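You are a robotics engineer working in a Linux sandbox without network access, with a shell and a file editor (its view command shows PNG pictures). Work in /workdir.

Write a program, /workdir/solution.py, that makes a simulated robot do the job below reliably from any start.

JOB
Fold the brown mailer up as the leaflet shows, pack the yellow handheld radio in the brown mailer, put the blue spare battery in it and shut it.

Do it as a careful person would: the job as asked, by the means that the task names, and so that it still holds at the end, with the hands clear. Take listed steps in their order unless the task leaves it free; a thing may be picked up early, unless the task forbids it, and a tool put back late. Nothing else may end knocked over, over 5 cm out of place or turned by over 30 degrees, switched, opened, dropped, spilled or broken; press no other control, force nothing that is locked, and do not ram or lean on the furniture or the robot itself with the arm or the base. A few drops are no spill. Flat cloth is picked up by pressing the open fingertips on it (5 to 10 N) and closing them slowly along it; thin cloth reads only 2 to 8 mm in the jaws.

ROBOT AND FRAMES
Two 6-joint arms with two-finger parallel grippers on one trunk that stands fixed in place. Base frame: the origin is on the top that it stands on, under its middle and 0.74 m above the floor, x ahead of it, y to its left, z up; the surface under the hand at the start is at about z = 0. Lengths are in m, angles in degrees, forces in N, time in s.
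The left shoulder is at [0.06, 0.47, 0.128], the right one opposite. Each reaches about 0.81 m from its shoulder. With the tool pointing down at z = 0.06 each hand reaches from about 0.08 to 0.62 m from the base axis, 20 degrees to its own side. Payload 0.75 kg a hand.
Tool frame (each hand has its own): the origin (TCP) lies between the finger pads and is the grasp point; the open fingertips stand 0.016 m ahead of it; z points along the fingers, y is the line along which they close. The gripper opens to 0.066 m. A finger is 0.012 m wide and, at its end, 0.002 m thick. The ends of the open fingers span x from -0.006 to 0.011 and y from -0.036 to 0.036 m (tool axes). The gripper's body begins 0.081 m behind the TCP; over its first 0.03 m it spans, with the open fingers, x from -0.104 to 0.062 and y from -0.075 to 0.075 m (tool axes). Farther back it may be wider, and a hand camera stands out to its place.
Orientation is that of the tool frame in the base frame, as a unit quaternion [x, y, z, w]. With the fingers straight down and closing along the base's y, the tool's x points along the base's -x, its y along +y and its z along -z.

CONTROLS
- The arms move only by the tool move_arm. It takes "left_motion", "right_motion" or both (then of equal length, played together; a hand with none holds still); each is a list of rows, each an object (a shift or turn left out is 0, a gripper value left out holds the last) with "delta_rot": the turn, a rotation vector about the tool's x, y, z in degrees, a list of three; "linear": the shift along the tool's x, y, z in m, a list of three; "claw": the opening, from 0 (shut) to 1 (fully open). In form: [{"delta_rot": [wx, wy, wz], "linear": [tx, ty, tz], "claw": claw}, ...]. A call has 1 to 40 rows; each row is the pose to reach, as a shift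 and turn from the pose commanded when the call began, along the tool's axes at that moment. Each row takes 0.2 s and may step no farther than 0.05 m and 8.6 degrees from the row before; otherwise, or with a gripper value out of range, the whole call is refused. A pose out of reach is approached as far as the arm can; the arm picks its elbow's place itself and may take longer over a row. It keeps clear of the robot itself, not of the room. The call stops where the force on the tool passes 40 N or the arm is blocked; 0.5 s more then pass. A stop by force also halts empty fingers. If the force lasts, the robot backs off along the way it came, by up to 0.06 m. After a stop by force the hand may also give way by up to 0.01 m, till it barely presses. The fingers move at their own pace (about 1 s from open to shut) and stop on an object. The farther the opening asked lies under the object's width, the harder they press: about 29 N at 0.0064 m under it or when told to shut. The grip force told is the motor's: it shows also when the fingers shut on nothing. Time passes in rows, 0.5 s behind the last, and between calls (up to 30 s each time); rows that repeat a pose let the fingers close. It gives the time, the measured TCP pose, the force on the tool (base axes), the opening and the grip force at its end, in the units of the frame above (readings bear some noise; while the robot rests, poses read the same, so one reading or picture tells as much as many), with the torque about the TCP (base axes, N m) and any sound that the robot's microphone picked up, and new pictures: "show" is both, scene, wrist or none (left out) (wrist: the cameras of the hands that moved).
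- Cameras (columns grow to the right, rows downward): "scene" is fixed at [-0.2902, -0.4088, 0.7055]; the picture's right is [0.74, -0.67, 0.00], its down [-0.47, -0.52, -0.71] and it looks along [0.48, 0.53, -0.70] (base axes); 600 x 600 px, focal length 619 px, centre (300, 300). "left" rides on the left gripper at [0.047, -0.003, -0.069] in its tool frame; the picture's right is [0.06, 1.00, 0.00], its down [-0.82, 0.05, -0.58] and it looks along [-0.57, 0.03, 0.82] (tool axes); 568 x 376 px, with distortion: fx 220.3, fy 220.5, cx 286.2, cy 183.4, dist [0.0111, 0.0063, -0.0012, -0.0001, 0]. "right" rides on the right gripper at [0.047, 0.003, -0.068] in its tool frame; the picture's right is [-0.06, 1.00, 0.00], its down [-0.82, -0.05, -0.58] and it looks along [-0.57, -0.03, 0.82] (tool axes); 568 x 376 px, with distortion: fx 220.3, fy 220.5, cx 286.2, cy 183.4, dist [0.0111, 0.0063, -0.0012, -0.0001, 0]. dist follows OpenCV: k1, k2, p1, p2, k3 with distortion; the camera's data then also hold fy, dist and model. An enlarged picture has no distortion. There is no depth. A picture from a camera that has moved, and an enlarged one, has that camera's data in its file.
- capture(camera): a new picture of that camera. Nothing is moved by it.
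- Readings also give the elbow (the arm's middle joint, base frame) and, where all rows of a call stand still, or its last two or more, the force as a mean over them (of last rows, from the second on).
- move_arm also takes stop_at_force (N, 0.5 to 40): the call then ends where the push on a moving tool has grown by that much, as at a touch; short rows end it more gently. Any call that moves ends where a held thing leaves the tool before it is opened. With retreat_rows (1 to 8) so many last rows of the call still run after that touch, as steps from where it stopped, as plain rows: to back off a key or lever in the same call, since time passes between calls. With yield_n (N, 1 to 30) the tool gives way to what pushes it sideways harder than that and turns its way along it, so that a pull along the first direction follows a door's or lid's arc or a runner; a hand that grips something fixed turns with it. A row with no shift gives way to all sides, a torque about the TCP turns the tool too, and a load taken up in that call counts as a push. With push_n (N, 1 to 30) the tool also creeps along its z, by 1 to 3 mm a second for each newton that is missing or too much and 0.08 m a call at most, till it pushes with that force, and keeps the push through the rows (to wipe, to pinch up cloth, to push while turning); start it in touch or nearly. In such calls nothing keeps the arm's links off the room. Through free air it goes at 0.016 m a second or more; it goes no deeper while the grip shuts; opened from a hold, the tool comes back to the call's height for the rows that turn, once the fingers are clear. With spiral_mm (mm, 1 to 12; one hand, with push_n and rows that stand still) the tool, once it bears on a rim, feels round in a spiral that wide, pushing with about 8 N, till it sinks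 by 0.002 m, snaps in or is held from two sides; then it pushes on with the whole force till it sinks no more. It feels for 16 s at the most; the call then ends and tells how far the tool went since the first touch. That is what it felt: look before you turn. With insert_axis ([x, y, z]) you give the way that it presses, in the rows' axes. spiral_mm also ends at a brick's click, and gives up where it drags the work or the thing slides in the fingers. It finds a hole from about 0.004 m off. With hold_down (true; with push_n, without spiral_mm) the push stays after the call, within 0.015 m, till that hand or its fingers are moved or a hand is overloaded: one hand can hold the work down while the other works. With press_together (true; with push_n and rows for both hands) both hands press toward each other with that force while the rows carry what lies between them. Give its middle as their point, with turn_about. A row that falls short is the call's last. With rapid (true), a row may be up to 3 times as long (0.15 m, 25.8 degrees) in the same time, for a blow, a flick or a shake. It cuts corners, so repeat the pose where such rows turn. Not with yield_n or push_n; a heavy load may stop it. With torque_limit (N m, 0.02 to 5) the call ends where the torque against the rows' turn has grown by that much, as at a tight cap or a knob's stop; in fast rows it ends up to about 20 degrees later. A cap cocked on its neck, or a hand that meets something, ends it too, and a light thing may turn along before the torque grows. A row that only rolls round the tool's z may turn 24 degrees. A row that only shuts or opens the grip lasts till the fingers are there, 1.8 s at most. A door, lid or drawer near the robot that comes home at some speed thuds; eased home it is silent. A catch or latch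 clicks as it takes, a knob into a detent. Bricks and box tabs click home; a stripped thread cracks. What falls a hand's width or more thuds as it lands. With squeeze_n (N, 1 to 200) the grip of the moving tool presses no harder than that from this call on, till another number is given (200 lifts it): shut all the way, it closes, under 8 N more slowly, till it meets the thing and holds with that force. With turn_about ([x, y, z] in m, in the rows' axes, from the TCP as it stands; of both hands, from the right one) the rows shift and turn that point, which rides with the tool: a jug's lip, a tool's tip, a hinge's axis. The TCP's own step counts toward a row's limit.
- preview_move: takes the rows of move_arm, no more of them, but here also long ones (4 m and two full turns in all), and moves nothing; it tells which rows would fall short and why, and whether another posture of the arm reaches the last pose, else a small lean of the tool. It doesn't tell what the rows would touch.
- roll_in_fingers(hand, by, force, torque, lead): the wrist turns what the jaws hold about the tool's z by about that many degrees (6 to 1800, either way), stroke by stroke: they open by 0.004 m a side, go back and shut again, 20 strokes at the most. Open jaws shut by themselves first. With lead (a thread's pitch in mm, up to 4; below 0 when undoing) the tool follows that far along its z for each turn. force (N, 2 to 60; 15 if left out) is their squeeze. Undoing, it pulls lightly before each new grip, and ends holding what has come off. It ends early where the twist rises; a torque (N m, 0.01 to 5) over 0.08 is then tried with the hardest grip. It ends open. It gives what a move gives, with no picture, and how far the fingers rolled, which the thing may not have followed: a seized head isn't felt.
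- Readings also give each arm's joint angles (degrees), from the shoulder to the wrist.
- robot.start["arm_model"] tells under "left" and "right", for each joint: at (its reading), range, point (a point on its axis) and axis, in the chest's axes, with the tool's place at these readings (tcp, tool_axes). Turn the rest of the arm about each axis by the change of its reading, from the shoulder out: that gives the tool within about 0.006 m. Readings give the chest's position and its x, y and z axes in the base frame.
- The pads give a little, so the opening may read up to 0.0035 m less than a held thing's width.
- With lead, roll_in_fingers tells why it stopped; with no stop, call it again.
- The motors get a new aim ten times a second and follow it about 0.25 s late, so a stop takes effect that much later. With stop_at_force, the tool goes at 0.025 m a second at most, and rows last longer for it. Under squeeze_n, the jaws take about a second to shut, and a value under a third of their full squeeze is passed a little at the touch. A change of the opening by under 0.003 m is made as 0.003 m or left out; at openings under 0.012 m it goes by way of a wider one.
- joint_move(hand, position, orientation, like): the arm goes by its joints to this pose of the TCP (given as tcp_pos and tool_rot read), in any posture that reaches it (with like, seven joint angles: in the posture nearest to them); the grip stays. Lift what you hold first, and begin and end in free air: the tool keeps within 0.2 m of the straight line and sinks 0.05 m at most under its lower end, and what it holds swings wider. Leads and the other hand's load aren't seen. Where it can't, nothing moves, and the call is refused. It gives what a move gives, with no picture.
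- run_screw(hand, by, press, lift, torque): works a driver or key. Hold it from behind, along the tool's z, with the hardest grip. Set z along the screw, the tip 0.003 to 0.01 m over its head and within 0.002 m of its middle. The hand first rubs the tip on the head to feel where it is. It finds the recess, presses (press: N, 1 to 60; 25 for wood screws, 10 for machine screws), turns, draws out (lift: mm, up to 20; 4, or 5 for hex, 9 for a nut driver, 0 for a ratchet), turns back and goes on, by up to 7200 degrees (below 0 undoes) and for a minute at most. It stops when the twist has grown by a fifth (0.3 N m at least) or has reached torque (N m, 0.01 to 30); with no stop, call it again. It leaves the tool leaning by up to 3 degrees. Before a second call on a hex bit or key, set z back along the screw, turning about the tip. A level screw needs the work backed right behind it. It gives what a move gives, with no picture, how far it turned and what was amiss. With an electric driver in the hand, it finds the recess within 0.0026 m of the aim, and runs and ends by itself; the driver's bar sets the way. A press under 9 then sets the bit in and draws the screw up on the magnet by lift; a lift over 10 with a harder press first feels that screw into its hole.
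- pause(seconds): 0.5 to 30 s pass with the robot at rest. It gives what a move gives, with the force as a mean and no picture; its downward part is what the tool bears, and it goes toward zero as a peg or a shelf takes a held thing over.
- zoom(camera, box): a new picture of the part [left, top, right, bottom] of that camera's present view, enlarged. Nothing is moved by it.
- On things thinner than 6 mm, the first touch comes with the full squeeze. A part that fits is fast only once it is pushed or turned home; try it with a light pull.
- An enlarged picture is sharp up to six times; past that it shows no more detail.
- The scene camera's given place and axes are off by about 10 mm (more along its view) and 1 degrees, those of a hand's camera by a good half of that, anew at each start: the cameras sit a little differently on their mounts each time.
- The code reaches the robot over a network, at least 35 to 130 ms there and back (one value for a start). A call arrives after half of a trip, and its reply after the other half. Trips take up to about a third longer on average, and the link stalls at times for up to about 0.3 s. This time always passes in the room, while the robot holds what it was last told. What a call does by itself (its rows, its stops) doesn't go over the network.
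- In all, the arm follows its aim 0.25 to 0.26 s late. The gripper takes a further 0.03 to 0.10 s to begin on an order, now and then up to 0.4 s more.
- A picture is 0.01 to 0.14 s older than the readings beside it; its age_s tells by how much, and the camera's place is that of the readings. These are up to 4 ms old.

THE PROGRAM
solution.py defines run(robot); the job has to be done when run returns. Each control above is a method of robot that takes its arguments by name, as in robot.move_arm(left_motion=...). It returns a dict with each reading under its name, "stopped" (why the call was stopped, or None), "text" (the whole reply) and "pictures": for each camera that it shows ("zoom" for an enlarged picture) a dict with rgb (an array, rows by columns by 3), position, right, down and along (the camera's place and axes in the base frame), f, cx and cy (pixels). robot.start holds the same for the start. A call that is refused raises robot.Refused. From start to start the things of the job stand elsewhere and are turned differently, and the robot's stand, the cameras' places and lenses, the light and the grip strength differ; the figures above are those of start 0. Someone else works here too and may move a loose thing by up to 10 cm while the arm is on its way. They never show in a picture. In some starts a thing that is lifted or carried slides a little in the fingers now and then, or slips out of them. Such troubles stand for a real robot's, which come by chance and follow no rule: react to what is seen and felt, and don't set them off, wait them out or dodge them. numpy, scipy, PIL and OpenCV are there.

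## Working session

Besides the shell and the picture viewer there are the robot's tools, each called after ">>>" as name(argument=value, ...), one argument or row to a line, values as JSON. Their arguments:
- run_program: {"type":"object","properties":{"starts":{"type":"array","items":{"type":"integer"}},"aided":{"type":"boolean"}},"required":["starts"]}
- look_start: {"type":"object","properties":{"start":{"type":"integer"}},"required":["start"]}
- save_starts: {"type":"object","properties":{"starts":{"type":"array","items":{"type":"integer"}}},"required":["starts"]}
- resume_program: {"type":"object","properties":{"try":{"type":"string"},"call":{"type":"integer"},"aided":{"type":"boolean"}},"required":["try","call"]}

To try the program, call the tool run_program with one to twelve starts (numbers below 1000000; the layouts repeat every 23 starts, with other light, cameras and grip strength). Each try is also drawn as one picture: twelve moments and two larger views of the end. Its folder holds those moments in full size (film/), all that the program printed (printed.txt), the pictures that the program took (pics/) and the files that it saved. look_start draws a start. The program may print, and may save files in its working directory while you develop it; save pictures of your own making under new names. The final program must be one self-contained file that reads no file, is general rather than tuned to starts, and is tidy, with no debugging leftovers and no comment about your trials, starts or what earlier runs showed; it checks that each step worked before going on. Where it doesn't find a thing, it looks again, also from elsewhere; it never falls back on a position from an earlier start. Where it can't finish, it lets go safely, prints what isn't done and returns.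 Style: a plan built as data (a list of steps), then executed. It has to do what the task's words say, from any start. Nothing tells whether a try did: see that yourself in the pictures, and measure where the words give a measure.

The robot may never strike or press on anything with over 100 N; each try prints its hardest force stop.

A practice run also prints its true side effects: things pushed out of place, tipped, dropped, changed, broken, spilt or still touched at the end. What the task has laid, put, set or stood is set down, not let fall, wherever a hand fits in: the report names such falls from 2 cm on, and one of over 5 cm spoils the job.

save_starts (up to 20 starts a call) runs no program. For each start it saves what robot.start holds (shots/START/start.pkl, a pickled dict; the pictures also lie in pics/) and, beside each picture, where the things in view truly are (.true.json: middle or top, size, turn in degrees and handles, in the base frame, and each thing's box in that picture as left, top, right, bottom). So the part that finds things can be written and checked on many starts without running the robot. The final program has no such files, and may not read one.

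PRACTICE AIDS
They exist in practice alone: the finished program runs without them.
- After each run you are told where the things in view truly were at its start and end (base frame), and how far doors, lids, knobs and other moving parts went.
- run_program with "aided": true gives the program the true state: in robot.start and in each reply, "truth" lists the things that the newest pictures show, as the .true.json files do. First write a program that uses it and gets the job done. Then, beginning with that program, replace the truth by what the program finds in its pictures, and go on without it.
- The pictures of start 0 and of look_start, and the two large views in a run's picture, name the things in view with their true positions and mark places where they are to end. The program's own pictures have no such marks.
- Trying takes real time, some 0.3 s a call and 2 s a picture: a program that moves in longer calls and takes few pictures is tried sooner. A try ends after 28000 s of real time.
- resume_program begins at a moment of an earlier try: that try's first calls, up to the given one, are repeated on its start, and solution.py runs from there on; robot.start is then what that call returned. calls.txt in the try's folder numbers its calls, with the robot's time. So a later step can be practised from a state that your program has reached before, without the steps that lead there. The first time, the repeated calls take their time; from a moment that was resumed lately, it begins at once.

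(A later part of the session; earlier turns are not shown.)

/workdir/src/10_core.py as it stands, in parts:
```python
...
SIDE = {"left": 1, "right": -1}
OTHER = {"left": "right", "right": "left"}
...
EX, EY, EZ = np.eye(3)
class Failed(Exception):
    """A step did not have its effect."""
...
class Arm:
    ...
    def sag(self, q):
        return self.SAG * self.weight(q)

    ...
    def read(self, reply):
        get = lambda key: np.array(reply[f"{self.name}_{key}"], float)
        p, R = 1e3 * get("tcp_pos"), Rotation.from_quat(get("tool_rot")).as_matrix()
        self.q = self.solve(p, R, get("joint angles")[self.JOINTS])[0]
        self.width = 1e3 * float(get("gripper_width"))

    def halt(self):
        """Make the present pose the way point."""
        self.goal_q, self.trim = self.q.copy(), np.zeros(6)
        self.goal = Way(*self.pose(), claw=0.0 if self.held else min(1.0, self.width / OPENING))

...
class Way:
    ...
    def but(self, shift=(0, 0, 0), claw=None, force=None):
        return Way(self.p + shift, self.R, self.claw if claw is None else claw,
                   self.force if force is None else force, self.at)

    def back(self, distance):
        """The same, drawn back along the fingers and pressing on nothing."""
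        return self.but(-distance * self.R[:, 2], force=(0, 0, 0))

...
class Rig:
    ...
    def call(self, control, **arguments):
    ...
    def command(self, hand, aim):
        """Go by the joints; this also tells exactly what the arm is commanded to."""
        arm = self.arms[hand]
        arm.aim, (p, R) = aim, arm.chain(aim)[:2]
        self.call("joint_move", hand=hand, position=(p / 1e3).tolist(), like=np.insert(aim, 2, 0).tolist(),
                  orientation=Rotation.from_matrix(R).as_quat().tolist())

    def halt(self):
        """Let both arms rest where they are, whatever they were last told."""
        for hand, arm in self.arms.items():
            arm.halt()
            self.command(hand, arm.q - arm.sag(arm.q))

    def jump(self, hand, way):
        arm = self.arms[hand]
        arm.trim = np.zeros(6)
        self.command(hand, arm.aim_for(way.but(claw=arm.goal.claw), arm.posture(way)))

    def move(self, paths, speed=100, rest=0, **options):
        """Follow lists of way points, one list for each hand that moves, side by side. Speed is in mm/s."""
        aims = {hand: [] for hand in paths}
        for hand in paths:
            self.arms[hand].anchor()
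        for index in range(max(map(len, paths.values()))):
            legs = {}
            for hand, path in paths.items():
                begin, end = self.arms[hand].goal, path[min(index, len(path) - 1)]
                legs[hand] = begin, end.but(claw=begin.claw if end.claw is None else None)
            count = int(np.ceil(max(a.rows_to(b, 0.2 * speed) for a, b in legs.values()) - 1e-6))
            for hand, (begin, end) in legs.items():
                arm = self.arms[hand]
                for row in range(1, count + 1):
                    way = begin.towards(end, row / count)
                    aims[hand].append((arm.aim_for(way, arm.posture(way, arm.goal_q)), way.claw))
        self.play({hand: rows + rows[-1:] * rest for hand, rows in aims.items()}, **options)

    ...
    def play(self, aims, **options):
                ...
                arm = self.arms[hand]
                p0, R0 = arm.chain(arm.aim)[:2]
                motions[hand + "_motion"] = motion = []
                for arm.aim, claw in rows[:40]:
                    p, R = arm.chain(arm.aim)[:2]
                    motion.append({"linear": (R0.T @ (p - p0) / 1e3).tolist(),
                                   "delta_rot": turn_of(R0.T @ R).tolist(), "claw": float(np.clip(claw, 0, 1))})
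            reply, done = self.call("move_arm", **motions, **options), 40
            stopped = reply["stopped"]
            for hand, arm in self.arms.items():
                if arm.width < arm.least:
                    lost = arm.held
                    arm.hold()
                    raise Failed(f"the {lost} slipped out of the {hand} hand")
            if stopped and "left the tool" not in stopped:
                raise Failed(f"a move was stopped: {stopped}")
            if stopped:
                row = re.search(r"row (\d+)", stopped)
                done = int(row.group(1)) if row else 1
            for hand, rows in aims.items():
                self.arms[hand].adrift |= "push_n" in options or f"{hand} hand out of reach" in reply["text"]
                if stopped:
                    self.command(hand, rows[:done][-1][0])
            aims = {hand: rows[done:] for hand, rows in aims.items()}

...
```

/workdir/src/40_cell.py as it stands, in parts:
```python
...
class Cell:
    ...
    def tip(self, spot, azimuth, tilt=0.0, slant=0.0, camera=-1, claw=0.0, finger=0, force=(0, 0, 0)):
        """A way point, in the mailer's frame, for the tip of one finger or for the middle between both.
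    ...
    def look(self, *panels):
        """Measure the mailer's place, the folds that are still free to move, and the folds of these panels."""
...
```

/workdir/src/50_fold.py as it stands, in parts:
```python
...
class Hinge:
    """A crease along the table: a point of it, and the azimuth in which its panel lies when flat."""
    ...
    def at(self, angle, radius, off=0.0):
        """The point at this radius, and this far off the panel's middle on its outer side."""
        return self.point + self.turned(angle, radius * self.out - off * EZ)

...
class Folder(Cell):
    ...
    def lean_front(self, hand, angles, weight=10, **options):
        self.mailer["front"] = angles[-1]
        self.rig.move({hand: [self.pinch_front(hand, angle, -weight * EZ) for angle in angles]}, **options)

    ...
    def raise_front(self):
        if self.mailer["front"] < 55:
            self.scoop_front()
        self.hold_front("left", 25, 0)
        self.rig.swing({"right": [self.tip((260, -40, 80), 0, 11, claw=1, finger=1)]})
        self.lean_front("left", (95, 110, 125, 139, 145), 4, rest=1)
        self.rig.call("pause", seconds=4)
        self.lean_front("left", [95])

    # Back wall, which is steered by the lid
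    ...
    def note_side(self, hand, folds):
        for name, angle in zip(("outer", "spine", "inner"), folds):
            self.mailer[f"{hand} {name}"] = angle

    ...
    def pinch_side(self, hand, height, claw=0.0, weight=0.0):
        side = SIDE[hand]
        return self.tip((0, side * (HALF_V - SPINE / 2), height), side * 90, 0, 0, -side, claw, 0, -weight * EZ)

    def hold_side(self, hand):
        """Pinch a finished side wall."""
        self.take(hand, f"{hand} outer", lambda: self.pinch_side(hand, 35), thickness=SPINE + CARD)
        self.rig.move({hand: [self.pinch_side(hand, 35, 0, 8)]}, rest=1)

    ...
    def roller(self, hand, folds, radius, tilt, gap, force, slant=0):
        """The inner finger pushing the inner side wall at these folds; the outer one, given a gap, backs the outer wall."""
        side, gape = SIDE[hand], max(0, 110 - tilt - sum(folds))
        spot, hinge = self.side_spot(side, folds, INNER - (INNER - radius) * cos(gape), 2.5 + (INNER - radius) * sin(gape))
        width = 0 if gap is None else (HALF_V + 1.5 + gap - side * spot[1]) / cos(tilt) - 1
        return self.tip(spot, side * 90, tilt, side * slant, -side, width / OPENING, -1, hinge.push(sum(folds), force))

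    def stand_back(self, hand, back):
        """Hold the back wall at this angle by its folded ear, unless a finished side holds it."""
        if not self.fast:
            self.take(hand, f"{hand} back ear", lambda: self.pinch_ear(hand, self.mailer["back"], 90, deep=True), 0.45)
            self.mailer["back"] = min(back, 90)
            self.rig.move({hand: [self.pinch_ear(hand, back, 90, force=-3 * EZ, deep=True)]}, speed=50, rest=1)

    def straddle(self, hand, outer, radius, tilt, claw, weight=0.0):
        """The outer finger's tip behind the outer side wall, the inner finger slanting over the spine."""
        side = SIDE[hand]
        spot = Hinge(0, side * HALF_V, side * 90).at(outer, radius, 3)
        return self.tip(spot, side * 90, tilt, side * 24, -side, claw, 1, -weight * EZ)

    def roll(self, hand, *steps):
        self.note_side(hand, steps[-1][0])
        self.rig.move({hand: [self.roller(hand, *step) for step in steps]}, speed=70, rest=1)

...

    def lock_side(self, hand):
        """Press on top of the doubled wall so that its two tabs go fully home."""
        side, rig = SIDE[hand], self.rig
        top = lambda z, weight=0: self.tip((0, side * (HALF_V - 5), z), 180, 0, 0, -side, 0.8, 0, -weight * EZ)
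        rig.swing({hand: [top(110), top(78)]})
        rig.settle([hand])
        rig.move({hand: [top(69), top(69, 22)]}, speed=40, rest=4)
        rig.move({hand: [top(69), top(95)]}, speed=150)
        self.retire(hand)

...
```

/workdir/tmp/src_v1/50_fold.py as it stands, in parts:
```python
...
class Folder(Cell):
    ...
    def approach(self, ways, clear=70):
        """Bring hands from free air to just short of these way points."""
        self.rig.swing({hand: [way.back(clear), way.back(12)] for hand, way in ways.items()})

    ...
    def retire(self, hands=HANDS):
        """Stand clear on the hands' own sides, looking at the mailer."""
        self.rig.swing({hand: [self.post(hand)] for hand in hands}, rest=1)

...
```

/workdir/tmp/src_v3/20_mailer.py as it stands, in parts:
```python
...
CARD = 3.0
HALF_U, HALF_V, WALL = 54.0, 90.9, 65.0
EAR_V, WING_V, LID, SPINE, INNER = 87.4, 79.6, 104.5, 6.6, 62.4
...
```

```bash
cd /workdir && tail -n +8 runs/059_start3/log.txt | cut -c1-200
```

```text
209 roll<roll_side r[-1,-81,83]e[-1,1,-1]F[-1,-6,1]w0 > mai[210,150,2,-16,0] Lbe=95 Rbe=90 Rinner=21 Router=90 Rtop=4
210 stand_back<roll_side l[25,90,24]e[1,2,-1]F[2,-1,1]w2 > back=91
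212 LOOK roll_side [218. 137. -11.]->[209. 147. -16.] front=79 back=91 lid=-50 47:144/254:446 > 
213 roll<roll_side r[3,-76,80]e[3,0,-2]F[1,-3,8]w29 > mai[205,157,2,-21,0] Lbe=101 Rbe=92 Rinner=33 Rtop=25
214 roll<roll_side r[1,-68,71]e[1,-2,-4]F[1,-7,5]w37 > Rbe=90 Rtop=66
215 roll<roll_side r[0,-62,61]e[0,-1,-1]F[0,-5,5]w37 > Rinner=38 Rtop=85
216 roll<roll_side r[-1,-68,57]e[-1,0,3]F[0,-4,5]w27 > Rfe=90 Rinner=53 Rtop=88
217 roll<roll_side r[0,-74,53]e[0,1,2]F[1,-3,4]w19 > mai[202,152,2,-20,0] Lbe=99 Rinner=66
218 roll_side r[1,-86,54]e[1,2,4]F[0,8,1]w12 > Rinner=90 Rtop=79
219 roll_side r[2,-86,54]e[2,2,4]F[0,3,6]w12 > 
220 roll_side r[2,-86,54]e[2,3,4]F[0,-8,7]w13 > Rfe=92 Rtop=77
221 roll_side r[2,-86,54]e[2,4,4]F[0,-2,7]w14 > Rinner=92
221 roll_side r[2,-86,54]e[2,4,4]F[0,-2,7]w14 > 
## Trouble with the step 'roll the right side over': the right hand cannot reach [186.  65.  64.].
## Trouble with the step 'roll the right side over': joint_move was refused: it found no way there; nothing moved.
## Trouble with the step 'roll the right side over': joint_move was refused: it found no way there; nothing moved.
## Trouble with the step 'roll the right side over': joint_move was refused: it found no way there; nothing moved.
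== end call 221 t 361.5 back=91 bat[76,-250,19,-90,0] mai[203,151,2,-19,0] front=82 Lbe=98 Lfe=86 lid=-50 Rbe=91 Rfe=92 Rinner=92 Router=90 Rtop=77 rad[177,-247,21,-83,0]
## LEFT 13
```

```bash
cd /workdir && for d in runs/05[23]_start*; do echo "${d##*/}: $(grep -o ' > .*' $d/log.txt | grep -o 'front=[0-9]*' | cut -d= -f2 | tr '\n' ' ' | cut -c1-150)"; done; grep -h 'lean_front<raise_front' runs/053_start{0,2,21}/log.txt | cut -c1-150; grep -h 'crack<lift_side\|^[0-9]* lift_side' runs/052_start{3,18}/log.txt | sed 's/.* > //' | tr '\n' ';'
```

```text
052_start0: 6 71 77 139 95 118 120 101 82 79 86 119 101 82 79 86 119 122 116 100 82 79 86 118 122 116 100 82 
052_start18: 34 11 78 80 140 96 122 119 99 82 80 86 119 102 100 84 82 80 88 88 83 85 86 83 88 89 91 90 
052_start21: 9 77 80 139 95 120 117 120 103 81 86 119 115 102 81 86 118 120 115 100 81 86 119 115 100 81 
052_start3: 31 9 73 79 140 95 119 117 119 102 99 84 82 87 88 82 80 85 85 83 
053_start0: 7 72 77 139 95 84 82 79 86 84 82 87 87 
053_start11: 7 73 79 140 95 85 82 86 84 82 79 88 88 
053_start18: 8 0 9 75 80 140 95 84 82 80 86 84 82 79 88 87 
053_start2: 9 79 139 95 84 81 79 86 81 83 89 88 
053_start21: 8 73 79 139 95 84 81 86 81 83 88 88 
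053_start3: 
053_start8: 4 39 14 73 79 140 95 84 82 86 84 82 79 87 87 
053_start9: 
53 lean_front<raise_front l[-35,24,18]e[-1,-1,2]F[-6,2,8]w2 > front=139 Lfe=-4 Rfe=-4
55 lean_front<raise_front l[-51,24,25]e[1,-1,0]F[5,-4,7]w2 > front=95 Lfe=-1 Rfe=-1
54 lean_front<raise_front l[-32,23,20]e[2,-2,5]F[-3,1,7]w2 > mai[154,139,2,-29,0] front=139 Lfe=-4 Rfe=-4
56 lean_front<raise_front l[-51,25,28]e[0,0,3]F[1,-1,11]w2 > mai[153,141,2,-29,0] front=95 Lfe=-1 Rfe=-1
54 lean_front<raise_front l[-35,25,17]e[-1,0,2]F[-7,3,8]w3 > mai[166,132,2,-32,0] front=139 Lfe=-4 Rfe=-4
56 lean_front<raise_front l[-51,26,24]e[1,1,-1]F[4,-3,6]w2 > front=95 Lfe=-1 Rfe=-1
;;;;;;Rinner=42 Rtop=13;Rinner=16 Rtop=0;Rinner=36 Router=66 Rtop=11;Rinner=17 Router=28 Rtop=1;;Rinner=37 Rtop=15;Rinner=14 Rtop=0;Rinner=27 Router=69 Rtop=9;Rinner=15 Router=30 Rtop=1;mai[211,15,2,13,0] Louter=3;mai[212,13,2,13,0] Linner=15 Louter=5 Ltop=30;Linner=1 Louter=0 Ltop=10;Linner=8 Louter=71 Ltop=22;Linner=2 Ltop=11;
```

```bash
cd /workdir && python3 - <<'E'
def sub(f,a,b,n=1):
    s=open(f).read(); assert s.count(a)>=1,(f,a); open(f,'w').write(s.replace(a,b,n))
f='src/50_fold.py'
s=open(f).read(); a=s.index('    def straddle(self, hand'); b=s.index('    def lock_side(self, hand):')
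s=s[:a]+'''    def roll(self, hand, *steps, rest=1):
        self.note_side(hand, steps[-1][0])
        self.rig.move({hand: [self.roller(hand, *step) for step in steps]}, speed=70, rest=rest)

    def start_roll(self, hand):
        """Push the lifted side up and over by its inner wall, and crease the spine."""
        steps = (((30, 2, 10), 36, 22, None, 1.5), ((45, 4, 13), 34, 25, None, 1.5), ((62, 7, 18), 27, 28, None, 1.5),
                 ((78, 10, 23), 19, 30, None, 2), ((91, 12, 28), 13, 30, None, 2))
        first, out = self.roller(hand, *steps[0]).back(0), self.mailer.R @ (SIDE[hand] * EY)
        self.rig.move({hand: [first.but(35 * out + 30 * EZ), first.but(22 * out)]}, speed=150)
        self.roll(hand, *steps)
        self.stand_back(OTHER[hand], 91)
        self.roll(hand, ((91, 25, 34), 13, 30, 9, 7))
        self.look()
        self.roll(hand, ((91, 45, 36), 13, 30, 6, 8), ((91, 65, 36), 13, 28, 4, 8))
        self.roll(hand, ((91, 88, 34), 14, 24, 3, 9), rest=12)

    def restart_roll(self, hand):
        """Stand up a side that has sprung open again, and crease its spine more."""
        side, mailer = SIDE[hand], self.mailer
        hinge = Hinge(0, side * HALF_V, side * 90)
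        path = [self.tip(hinge.at(outer, 48, 3), side * 90, 52, side * 24, -side, 1, 1)
                for outer in np.linspace(mailer[f"{hand} outer"] - 12, 92, 4)]
        self.approach({hand: path[0]})
        mailer[f"{hand} outer"] = 90
        self.rig.move({hand: path}, speed=70)
        self.stand_back(OTHER[hand], 91)
        self.look()
        self.roll(hand, ((91, 40, 20), 12, 32, 0, 0, 22), ((91, 50, 40), 0, 32, 0, 6, 10))
        self.roll(hand, ((91, 88, 20), 0, 28, 0, 24), rest=15)

    def roll_side(self, hand):
        """Roll the inner wall over the ears and stroke it down so that its tabs find their slots."""
        rig, mailer, other = self.rig, self.mailer, OTHER[hand]
        if self.fast:
            self.hold_side(other)
        self.stand_back(other, 80)
        (self.restart_roll if mailer[f"{hand} spine"] + mailer[f"{hand} inner"] > 70 else self.start_roll)(hand)
        self.roll(hand, ((91, 92, 44), 28, 20, 3, 5), ((90, 88, 52), 44, 14, 3, 4), ((90, 90, 61), 57, 6, 2, 2),
                  ((90, 90, 70), 59, 0, 2, 2))
        rig.move({hand: [self.pinch_side(hand, 18)]}, speed=30, rest=5)
        if self.arms[hand].width > SPINE + CARD + 3:
            raise Failed(f"the {hand} inner wall is not down")
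        self.note_side(hand, (90, 85, 95))
        clicks = rig.clicks
        for squeeze in (7, 7, 11):
            rig.move({hand: [self.pinch_side(hand, 18, 0.22)] * 2 + [self.pinch_side(hand, 18)] * 5
                      + [self.pinch_side(hand, z, 0, weight * squeeze) for z, weight in ((14, 1.1), (6, 2))]},
                     speed=30, rest=3, squeeze_n=squeeze)
            rig.move({hand: [self.pinch_side(hand, 6), self.pinch_side(hand, 6, 0.3)]}, squeeze_n=200)
            if rig.clicks > clicks:
                break
        rig.move({hand: [self.pinch_side(hand, z, 0.5) for z in (6, 95)]}, speed=150)
        self.retire(other, hand)

'''+s[b:]
open(f,'w').write(s)
sub(f,'''        self.lean_front("left", (95, 110, 125, 139, 145), 4, rest=1)
        self.rig.call("pause", seconds=4)
        self.lean_front("left", [95])
''','''        self.lean_front("left", (95, 110, 125, 141), 4)
        last = self.tip(Hinge(-HALF_U, 25, 180).at(154, 25, 2.5), 180, -51, 0, -1, 0.18, 1, -8 * EZ)
        self.rig.move({"left": [last]}, speed=50, rest=1)
        self.rig.call("pause", seconds=4)
        self.lean_front("left", (135, 115, 95), 6)
''')
f='src/10_core.py'
sub(f,'''        for hand, arm in self.arms.items():
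            arm.halt()
            self.command(hand, arm.q - arm.sag(arm.q))
''','''        for hand, arm in self.arms.items():
            arm.halt()
            self.resume(hand, arm.q - arm.sag(arm.q), arm.aim)

    def resume(self, hand, aim, known):
        """Take up an aim close by; where the joints find no way to it, the known command stays."""
        try:
            self.command(hand, aim)
        except Failed:
            self.arms[hand].aim, self.arms[hand].adrift = known, True
''')
sub(f,'''            stopped = reply["stopped"]
            for hand, arm in self.arms.items():
''','''            stopped = reply["stopped"]
            for hand in aims if stopped else ():
                self.arms[hand].aim = self.arms[hand].q.copy()
            for hand, arm in self.arms.items():
''')
sub(f,'''                    self.command(hand, rows[:done][-1][0])
''','''                    self.resume(hand, rows[:done][-1][0], self.arms[hand].aim)
''')
sub(f,'''        for hand in paths:
            if self.arms[hand].adrift:
                self.command(hand, self.arms[hand].aim)
                self.arms[hand].adrift = False
''','''        for hand in paths:
            arm = self.arms[hand]
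            if arm.adrift:
                arm.adrift = False
                self.resume(hand, arm.aim, arm.aim)
''')
E
python3 dev/build.py runs/052_start0/ck_1.pkl && python3 dev/dry.py | sed 's/[lr].finger[^,}]*,\? \?//g' | grep -v '{}' | cut -c1-160 | grep -v 'mount/tuck\|cam/Rwing' | head -70
```

```text
resume: try 052_start0 call 29
== 1 lay the blank ready call 29 t 0 > 
== 2 raise the front wall call 29 t 9 > 
##   31s lean_front raise_front 12 {hands: 13}
##   33s raise_front 3 {hands: 11, l.table: 12}
##   39s lean_front raise_front 8 {hands: 15}
== 3 lift the lid call 30 t 39 > 
== 4 raise the back wall call 30 t 59 > 
== 5 fold the right front ear in call 31 t 106 > 
== 6 fold the right back ear in call 32 t 121 > 
##   132s fold_back_ear 16 {r.jstep: 19}
== 7 fold the left front ear in call 33 t 145 > 
== 8 fold the left back ear in call 34 t 169 > 
== 9 lift the right side call 35 t 191 > 
== 10 roll the right side over call 35 t 216 > 
== 11 lock the right side call 35 t 263 > 
== 12 lift the left side call 35 t 269 > 
== 13 roll the left side over call 35 t 293 > 
##   313s roll_side 16 {l.cam/Lwing: 4, l.cam/lid: 4}
##   315s roll_side 3 {l.cam/Lwing: 4, l.cam/lid: 4, }
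##   318s roll_side 16 {l.cam/Lwing: 4, l.cam/lid: 4}
##   320s roll_side 3 {l.cam/Lwing: 4, l.cam/lid: 4, }
##   323s roll_side 16 {l.cam/Lwing: 4, l.cam/lid: 4}
##   325s roll_side 4 {l.cam/Lwing: 4, l.cam/lid: 4, }
##   326s roll_side 5 {l.cam/Lwing: 4, l.cam/lid: 4, }
== 14 lock the left side call 35 t 331 > 
== 15 fold the left wing in call 35 t 337 > 
##   363s fold_wing 18 {l.rail/tuck: 7, }
== 16 fold the right wing in call 36 t 368 > 
##   374s take stand_lid 13 {hands: 7, }
##   376s stand_lid fold_wing 6 {hands: 8}
##   378s release stand_lid 8 {hands: 8, }
##   384s fold_wing 18 {r.rail/tuck: 7, }
== 17 fold the tuck flap call 37 t 389 > 
##   401s fold_tuck 13 {l.cam/tuck: 2}
== 18 turn the box for packing call 37 t 407 > 
== 19 pack the radio call 37 t 417 > 
##   434s set_down pack 10 {r.rail/lid: 5}
##   436s set_down pack 4 {r.rail/lid: 5}
== 20 put the spare battery in call 37 t 438 > 
== 21 bring the lid over call 37 t 459 > 
== 22 shut the mailer call 37 t 470 > 
## LEFT 0
## time 494
```

```bash
cd /workdir && ls && wc -l src/*.py && cat dev/build.py
```

```text
dev
log.txt
pics
runs
shots
solution.py
src
start0
tmp
  364 src/10_core.py
  129 src/20_mailer.py
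  211 src/30_vision.py
   55 src/35_items.py
  205 src/40_cell.py
  409 src/50_fold.py
  127 src/60_shut.py
  109 src/70_pack.py
   67 src/80_plan.py
 1676 total
#!/usr/bin/env python3
"""build.py [final] [exp.py] [checkpoint.pkl] [stop=N]"""
import sys,glob,base64,zlib,pickle
src=''.join(open(f).read() for f in sorted(glob.glob('/workdir/src/[0-8]*.py')))
A=sys.argv[1:]
if 'final' not in A:
    src+=open('/workdir/dev/devtools.py').read()+'\nSTATE=None\n'
    for a in A:
        if a.endswith('.pkl'):
            raw=open(a,'rb').read(); print('resume: try',a.split('/')[-2],'call',pickle.loads(raw)[0])
            src+='\nSTATE=%r\n'%base64.b64encode(zlib.compress(raw)).decode()
        if a.startswith('stop='): src+='\nSTOP=%s\n'%a[5:]
        if a.endswith('.py'): src+=open(a).read()
compile(src,'solution.py','exec')
open('/workdir/solution.py','w').write(src)
```

```bash
cd /workdir && cat src/10_core.py
```

```text
"""Fold a cardboard mailer, pack a radio and its spare battery in it, and shut it. Lengths are in mm, angles in degrees."""

import re
from collections import namedtuple

import cv2
import numpy as np
from scipy.ndimage import map_coordinates
from scipy.optimize import minimize
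from scipy.spatial.transform import Rotation

HANDS = ("left", "right")
SIDE = {"left": 1, "right": -1}
OTHER = {"left": "right", "right": "left"}
OPENING = 66.0
TIP = 16.0
EX, EY, EZ = np.eye(3)


class Failed(Exception):
    """A step did not have its effect."""


# ---------------------------------------------------------------- geometry

def vec(*values):
    return np.array(values, float)


def unit(v):
    v = np.asarray(v, float)
    return v / np.linalg.norm(v)


def sin(degrees):
    return np.sin(np.radians(degrees))


def cos(degrees):
    return np.cos(np.radians(degrees))


def spin(rotvec):
    """Rotation matrix of a rotation vector in degrees."""
    return cv2.Rodrigues(np.radians(np.asarray(rotvec, float)))[0]


def turn_of(matrix):
    """Rotation vector of a rotation matrix, in degrees."""
    return Rotation.from_matrix(matrix).as_rotvec(degrees=True)


def heading(azimuth):
    return vec(cos(azimuth), sin(azimuth), 0)


def axes(along, closing):
    """Tool axes with the fingers along one direction and closing along the other."""
    z = unit(along)
    y = unit(closing - z * (z @ closing))
    return np.c_[np.cross(y, z), y, z]


# ---------------------------------------------------------------- arms

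class Arm:
    """Kinematics of one arm, its calibration and a model of its soft joints."""

    JOINTS = [0, 1, 3, 4, 5, 6]
    FRICTION = vec(0.26, 0.17, 0.24, 0.14, 0.2, 0.27)    # degrees of dead band, each way
    BINDING = vec(0.0, 0.075, 0.075, 0.0, 0.0, 0.0)      # more of it per N m that the joint bears
    SOFTNESS = vec(0.85, 0.275, 0.27, 1.0, 0.34, 5.6)    # degrees per N m
    SAG = vec(0.0, 0.145, 0.16, 1.0, 0.3, 1.0)           # degrees per N m of own weight
    MASSES = (0.8, 0.32, 0.41, 0.12, 0.7)

    def __init__(self, name, start):
        model = start["arm_model"][name]
        chest = np.array(start["chest position"])
        pick = lambda key: np.array(model[key], float)[self.JOINTS]
        self.name = name
        self.home, self.limits = pick("at"), pick("range")
        self.points = 1e3 * (pick("point") + chest)
        self.hinges = np.array([unit(a) for a in pick("axis")])
        self.tcp = 1e3 * (np.array(model["tcp"]) + chest)
        self.frame = Rotation.from_matrix(np.array(model["tool_axes"]).T).as_matrix()
        self.zero = np.zeros(6)         # true joint angles minus read ones
        self.mount = np.zeros(6)        # shift and turn of the camera on its mount
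        self.lean = np.zeros(6)         # side of the dead band that each joint was last sent to
        self.slack = self.FRICTION      # half the width of that band
        self.trim = np.zeros(6)         # correction learnt while settling
        self.adrift = False             # whether the robot's command may differ from the aim
        self.held = None                # what the hand holds or bears on
        self.least = -1.0               # the opening under which it has lost that
        self.q = self.home.copy()
        self.read(start)
        self.aim = self.q - self.sag(self.q)
        self.goal = Way(*self.pose(), claw=self.width / OPENING)
        self.goal_q = self.q.copy()

    def chain(self, q):
        """TCP, tool axes, joint points and joint axes at these joint angles."""
        turn, shift, points, hinges = np.eye(3), np.zeros(3), [], []
        for point, hinge, angle in zip(self.points, self.hinges, q - self.home):
            points.append(turn @ point + shift)
            hinges.append(turn @ hinge)
            step = spin(hinge * angle)
            shift = shift + turn @ (point - step @ point)
            turn = turn @ step
        return turn @ self.tcp + shift, turn @ self.frame, np.array(points), np.array(hinges)

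    def solve(self, p, R, q):
        """Joint angles for a pose, searched from q, and how far they miss it."""
        q = q.copy()
        for _ in range(40):
            p0, R0, points, hinges = self.chain(q)
            error = np.r_[p - p0, 3 * turn_of(R @ R0.T)]
            if np.abs(error).max() < 0.01:
                break
            J = np.vstack([np.radians(np.cross(hinges, p0 - points)).T, 3 * hinges.T])
            step = np.linalg.solve(J.T @ J + 1e-3 * np.eye(6), J.T @ error)
            q = np.clip(q + step * min(1, 20 / np.abs(step).max()), *self.limits.T)
        return q, np.linalg.norm(error)

    def weight(self, q):
        """The torques of the arm's own weight."""
        p, R, points, hinges = self.chain(q)
        centres = [0.3 * points[1] + 0.7 * points[2], *(points[2:5] + points[3:6]) / 2, p - R @ vec(10, 0, 115)]
        torque = np.zeros(6)
        for joint, (mass, centre) in enumerate(zip(self.MASSES, centres), 2):
            torque[:joint] -= 9.81e-3 * mass * np.cross(hinges[:joint], centre - points[:joint])[:, 2]
        return torque

    def sag(self, q):
        return self.SAG * self.weight(q)

    def effort(self, q, force, at):
        """The torques that press with this force at a point of the tool."""
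        p, R, points, hinges = self.chain(q)
        return 1e-3 * (np.cross(hinges, p + R @ at - points) @ force)

    def read(self, reply):
        get = lambda key: np.array(reply[f"{self.name}_{key}"], float)
        p, R = 1e3 * get("tcp_pos"), Rotation.from_quat(get("tool_rot")).as_matrix()
        self.q = self.solve(p, R, get("joint angles")[self.JOINTS])[0]
        self.width = 1e3 * float(get("gripper_width"))

    def halt(self):
        """Make the present pose the way point."""
        self.goal_q, self.trim = self.q.copy(), np.zeros(6)
        self.goal = Way(*self.pose(), claw=0.0 if self.held else min(1.0, self.width / OPENING))

    def hold(self, thing=None, least=-1.0):
        self.held, self.least = thing, least

    def pose(self):
        return self.chain(self.q + self.zero)[:2]

    def point(self, at):
        p, R = self.pose()
        return p + R @ at

    def miss(self):
        """How far the working point of the tool is from where the present way point wants it."""
        return self.point(self.goal.at) - self.goal.p - self.goal.R @ self.goal.at

    def anchor(self):
        """Let the present way point follow a new calibration."""
        self.goal.p, self.goal.R = self.chain(self.goal_q + self.zero)[:2]

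    def posture(self, way, near=None):
        """Joint readings at a way point: with the elbow up and the wrist bent down, or near the given ones."""
        if near is None:
            wrist, side = way.p - 220 * way.R[:, 2] - self.points[0], SIDE[self.name]
            waist = -side * np.degrees(np.arctan2(wrist[1], wrist[0]))
            yaw = side * (np.degrees(np.arctan2(way.R[1, 1], way.R[0, 1])) - 90)
            near = vec(waist, 10, 100, 0, 70, (waist + yaw + 180) % 360 - 180)
        q, miss = self.solve(way.p, way.R, near + self.zero)
        if miss > 2:
            raise Failed(f"the {self.name} hand cannot reach {way.p.round()}")
        return q - self.zero

    def aim_for(self, way, q):
        """Joint aims that bring the joints to q and the tool to press as the way point says."""
        self.lean = np.clip(self.lean + (q - self.goal_q) / 0.15, -1, 1)
        self.goal, self.goal_q = way, q
        weight, effort = self.weight(q), self.effort(q, way.force, way.at)
        self.slack = self.FRICTION + self.BINDING * np.abs(effort - weight)
        return q - self.SAG * weight + self.SOFTNESS * effort + self.slack * self.lean + self.trim


class Way:
    """A way point: true TCP, tool axes, opening, and the force to exert at a point of the tool."""

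    def __init__(self, p, R, claw=None, force=(0, 0, 0), at=(0, 0, TIP)):
        self.p, self.R, self.claw = np.array(p, float), R, claw
        self.force, self.at = np.array(force, float), np.array(at, float)

    def but(self, shift=(0, 0, 0), claw=None, force=None):
        return Way(self.p + shift, self.R, self.claw if claw is None else claw,
                   self.force if force is None else force, self.at)

    def back(self, distance):
        """The same, drawn back along the fingers and pressing on nothing."""
        return self.but(-distance * self.R[:, 2], force=(0, 0, 0))

    def towards(self, other, share):
        mix = lambda a, b: a + (b - a) * share
        R = self.R @ spin(share * turn_of(self.R.T @ other.R))
        at = mix(self.at, other.at)
        p = mix(self.p + self.R @ self.at, other.p + other.R @ other.at) - R @ at
        return Way(p, R, mix(self.claw, other.claw), mix(self.force, other.force), at)

    def rows_to(self, other, step):
        turn = np.linalg.norm(turn_of(self.R.T @ other.R))
        return max(np.linalg.norm(other.p - self.p) / step, turn / min(7, 0.6 * step),
                   abs(other.claw - self.claw) / 0.16, np.linalg.norm(other.force - self.force) / (1 + step), 1)


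class Rig:
    """The robot, moved in true coordinates (mm)."""

    def __init__(self, robot):
        self.robot = robot
        self.arms = {hand: Arm(hand, robot.start) for hand in HANDS}
        self.clicks = 0

    def call(self, control, **arguments):
        try:
            reply = getattr(self.robot, control)(**arguments)
        except self.robot.Refused as refusal:
            raise Failed(f"{control} was refused: {refusal}")
        self.clicks += sum(line.count("click") for line in reply["text"].splitlines() if line.startswith("heard"))
        if "left_tcp_pos" in reply:
            for arm in self.arms.values():
                arm.read(reply)
        return reply

    def command(self, hand, aim):
        """Go by the joints; this also tells exactly what the arm is commanded to."""
        arm = self.arms[hand]
        arm.aim, (p, R) = aim, arm.chain(aim)[:2]
        self.call("joint_move", hand=hand, position=(p / 1e3).tolist(), like=np.insert(aim, 2, 0).tolist(),
                  orientation=Rotation.from_matrix(R).as_quat().tolist())

    def halt(self):
        """Let both arms rest where they are, whatever they were last told."""
        for hand, arm in self.arms.items():
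            arm.halt()
            self.resume(hand, arm.q - arm.sag(arm.q), arm.aim)

    def resume(self, hand, aim, known):
        """Take up an aim close by; where the joints find no way to it, the known command stays."""
        try:
            self.command(hand, aim)
        except Failed:
            self.arms[hand].aim, self.arms[hand].adrift = known, True

    def jump(self, hand, way):
        arm = self.arms[hand]
        arm.trim = np.zeros(6)
        self.command(hand, arm.aim_for(way.but(claw=arm.goal.claw), arm.posture(way)))

    def move(self, paths, speed=100, rest=0, **options):
        """Follow lists of way points, one list for each hand that moves, side by side. Speed is in mm/s."""
        aims = {hand: [] for hand in paths}
        for hand in paths:
            self.arms[hand].anchor()
        for index in range(max(map(len, paths.values()))):
            legs = {}
            for hand, path in paths.items():
                begin, end = self.arms[hand].goal, path[min(index, len(path) - 1)]
                legs[hand] = begin, end.but(claw=begin.claw if end.claw is None else None)
            count = int(np.ceil(max(a.rows_to(b, 0.2 * speed) for a, b in legs.values()) - 1e-6))
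            for hand, (begin, end) in legs.items():
                arm = self.arms[hand]
                for row in range(1, count + 1):
                    way = begin.towards(end, row / count)
                    aims[hand].append((arm.aim_for(way, arm.posture(way, arm.goal_q)), way.claw))
        self.play({hand: rows + rows[-1:] * rest for hand, rows in aims.items()}, **options)

    def swing(self, paths, rest=0):
        """Go briskly through way points in free air, joint by joint."""
        aims = {}
        for hand, path in paths.items():
            arm, aims[hand] = self.arms[hand], []
            arm.trim = np.zeros(6)
            for way in path:
                way = way.but(claw=arm.goal.claw if way.claw is None else None)
                begin, end = arm.goal_q, arm.posture(way)
                poses = [arm.chain(q)[:2] for q in np.linspace(begin, end, 9)]
                count = max(np.abs(end - begin).max() / 14, *(
                    8 * max(np.linalg.norm(p1 - p0) / 55, np.linalg.norm(turn_of(R0.T @ R1)) / 16)
                    for (p0, R0), (p1, R1) in zip(poses, poses[1:])))
                for q in np.linspace(begin, end, int(count) + 2)[1:]:
                    aims[hand].append((arm.aim_for(way, q), way.claw))
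        count = max(map(len, aims.values())) + rest
        self.play({hand: rows + rows[-1:] * (count - len(rows)) for hand, rows in aims.items()}, rapid=True)
        for hand in paths:
            arm = self.arms[hand]
            if arm.adrift:
                arm.adrift = False
                self.resume(hand, arm.aim, arm.aim)

    def paced(self, aims, scale):
        """The same rows, with more put in where a step would be too long."""
        last, rows = {hand: self.arms[hand].aim for hand in aims}, {hand: [] for hand in aims}
        for step in zip(*aims.values()):
            size = 0
            for hand, (aim, _) in zip(aims, step):
                (p0, R0), (p1, R1) = (self.arms[hand].chain(q)[:2] for q in (last[hand], aim))
                size = max(size, np.linalg.norm(p1 - p0) / 46, np.linalg.norm(turn_of(R0.T @ R1)) / 8)
            for hand, (aim, claw) in zip(aims, step):
                rows[hand] += [(q, claw) for q in np.linspace(last[hand], aim, int(size / scale) + 2)[1:]]
                last[hand] = aim
        return rows

    def play(self, aims, **options):
        """Send rows of joint aims. Card that only passes between the fingers may leave them; what is held may not."""
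        aims = self.paced(aims, 3 if options.get("rapid") else 1)
        while any(aims.values()):
            motions = {}
            for hand, rows in aims.items():
                arm = self.arms[hand]
                p0, R0 = arm.chain(arm.aim)[:2]
                motions[hand + "_motion"] = motion = []
                for arm.aim, claw in rows[:40]:
                    p, R = arm.chain(arm.aim)[:2]
                    motion.append({"linear": (R0.T @ (p - p0) / 1e3).tolist(),
                                   "delta_rot": turn_of(R0.T @ R).tolist(), "claw": float(np.clip(claw, 0, 1))})
            reply, done = self.call("move_arm", **motions, **options), 40
            stopped = reply["stopped"]
            for hand in aims if stopped else ():
                self.arms[hand].aim = self.arms[hand].q.copy()
            for hand, arm in self.arms.items():
                if arm.width < arm.least:
                    lost = arm.held
                    arm.hold()
                    raise Failed(f"the {lost} slipped out of the {hand} hand")
            if stopped and "left the tool" not in stopped:
                raise Failed(f"a move was stopped: {stopped}")
            if stopped:
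                row = re.search(r"row (\d+)", stopped)
                done = int(row.group(1)) if row else 1
            for hand, rows in aims.items():
                self.arms[hand].adrift |= "push_n" in options or f"{hand} hand out of reach" in reply["text"]
                if stopped:
                    self.resume(hand, rows[:done][-1][0], self.arms[hand].aim)
            aims = {hand: rows[done:] for hand, rows in aims.items()}

    def settle(self, hands, within=1.2, tries=2):
        """Trim the aims of hands in free air until they stand at their way points."""
        for _ in range(tries):
            aims = {}
            for hand in hands:
                arm = self.arms[hand]
                if np.linalg.norm(arm.miss()) < within:
                    continue
                error = arm.goal_q - arm.q
                lean = np.clip(arm.lean + error / 0.15, -1, 1)
                step = 0.8 * error + arm.slack * (lean - arm.lean)
                arm.lean, arm.trim = lean, arm.trim + 0.8 * error
                aims[hand] = [(arm.aim + step, arm.goal.claw)] * 2
            if aims:
                self.play(aims)
```

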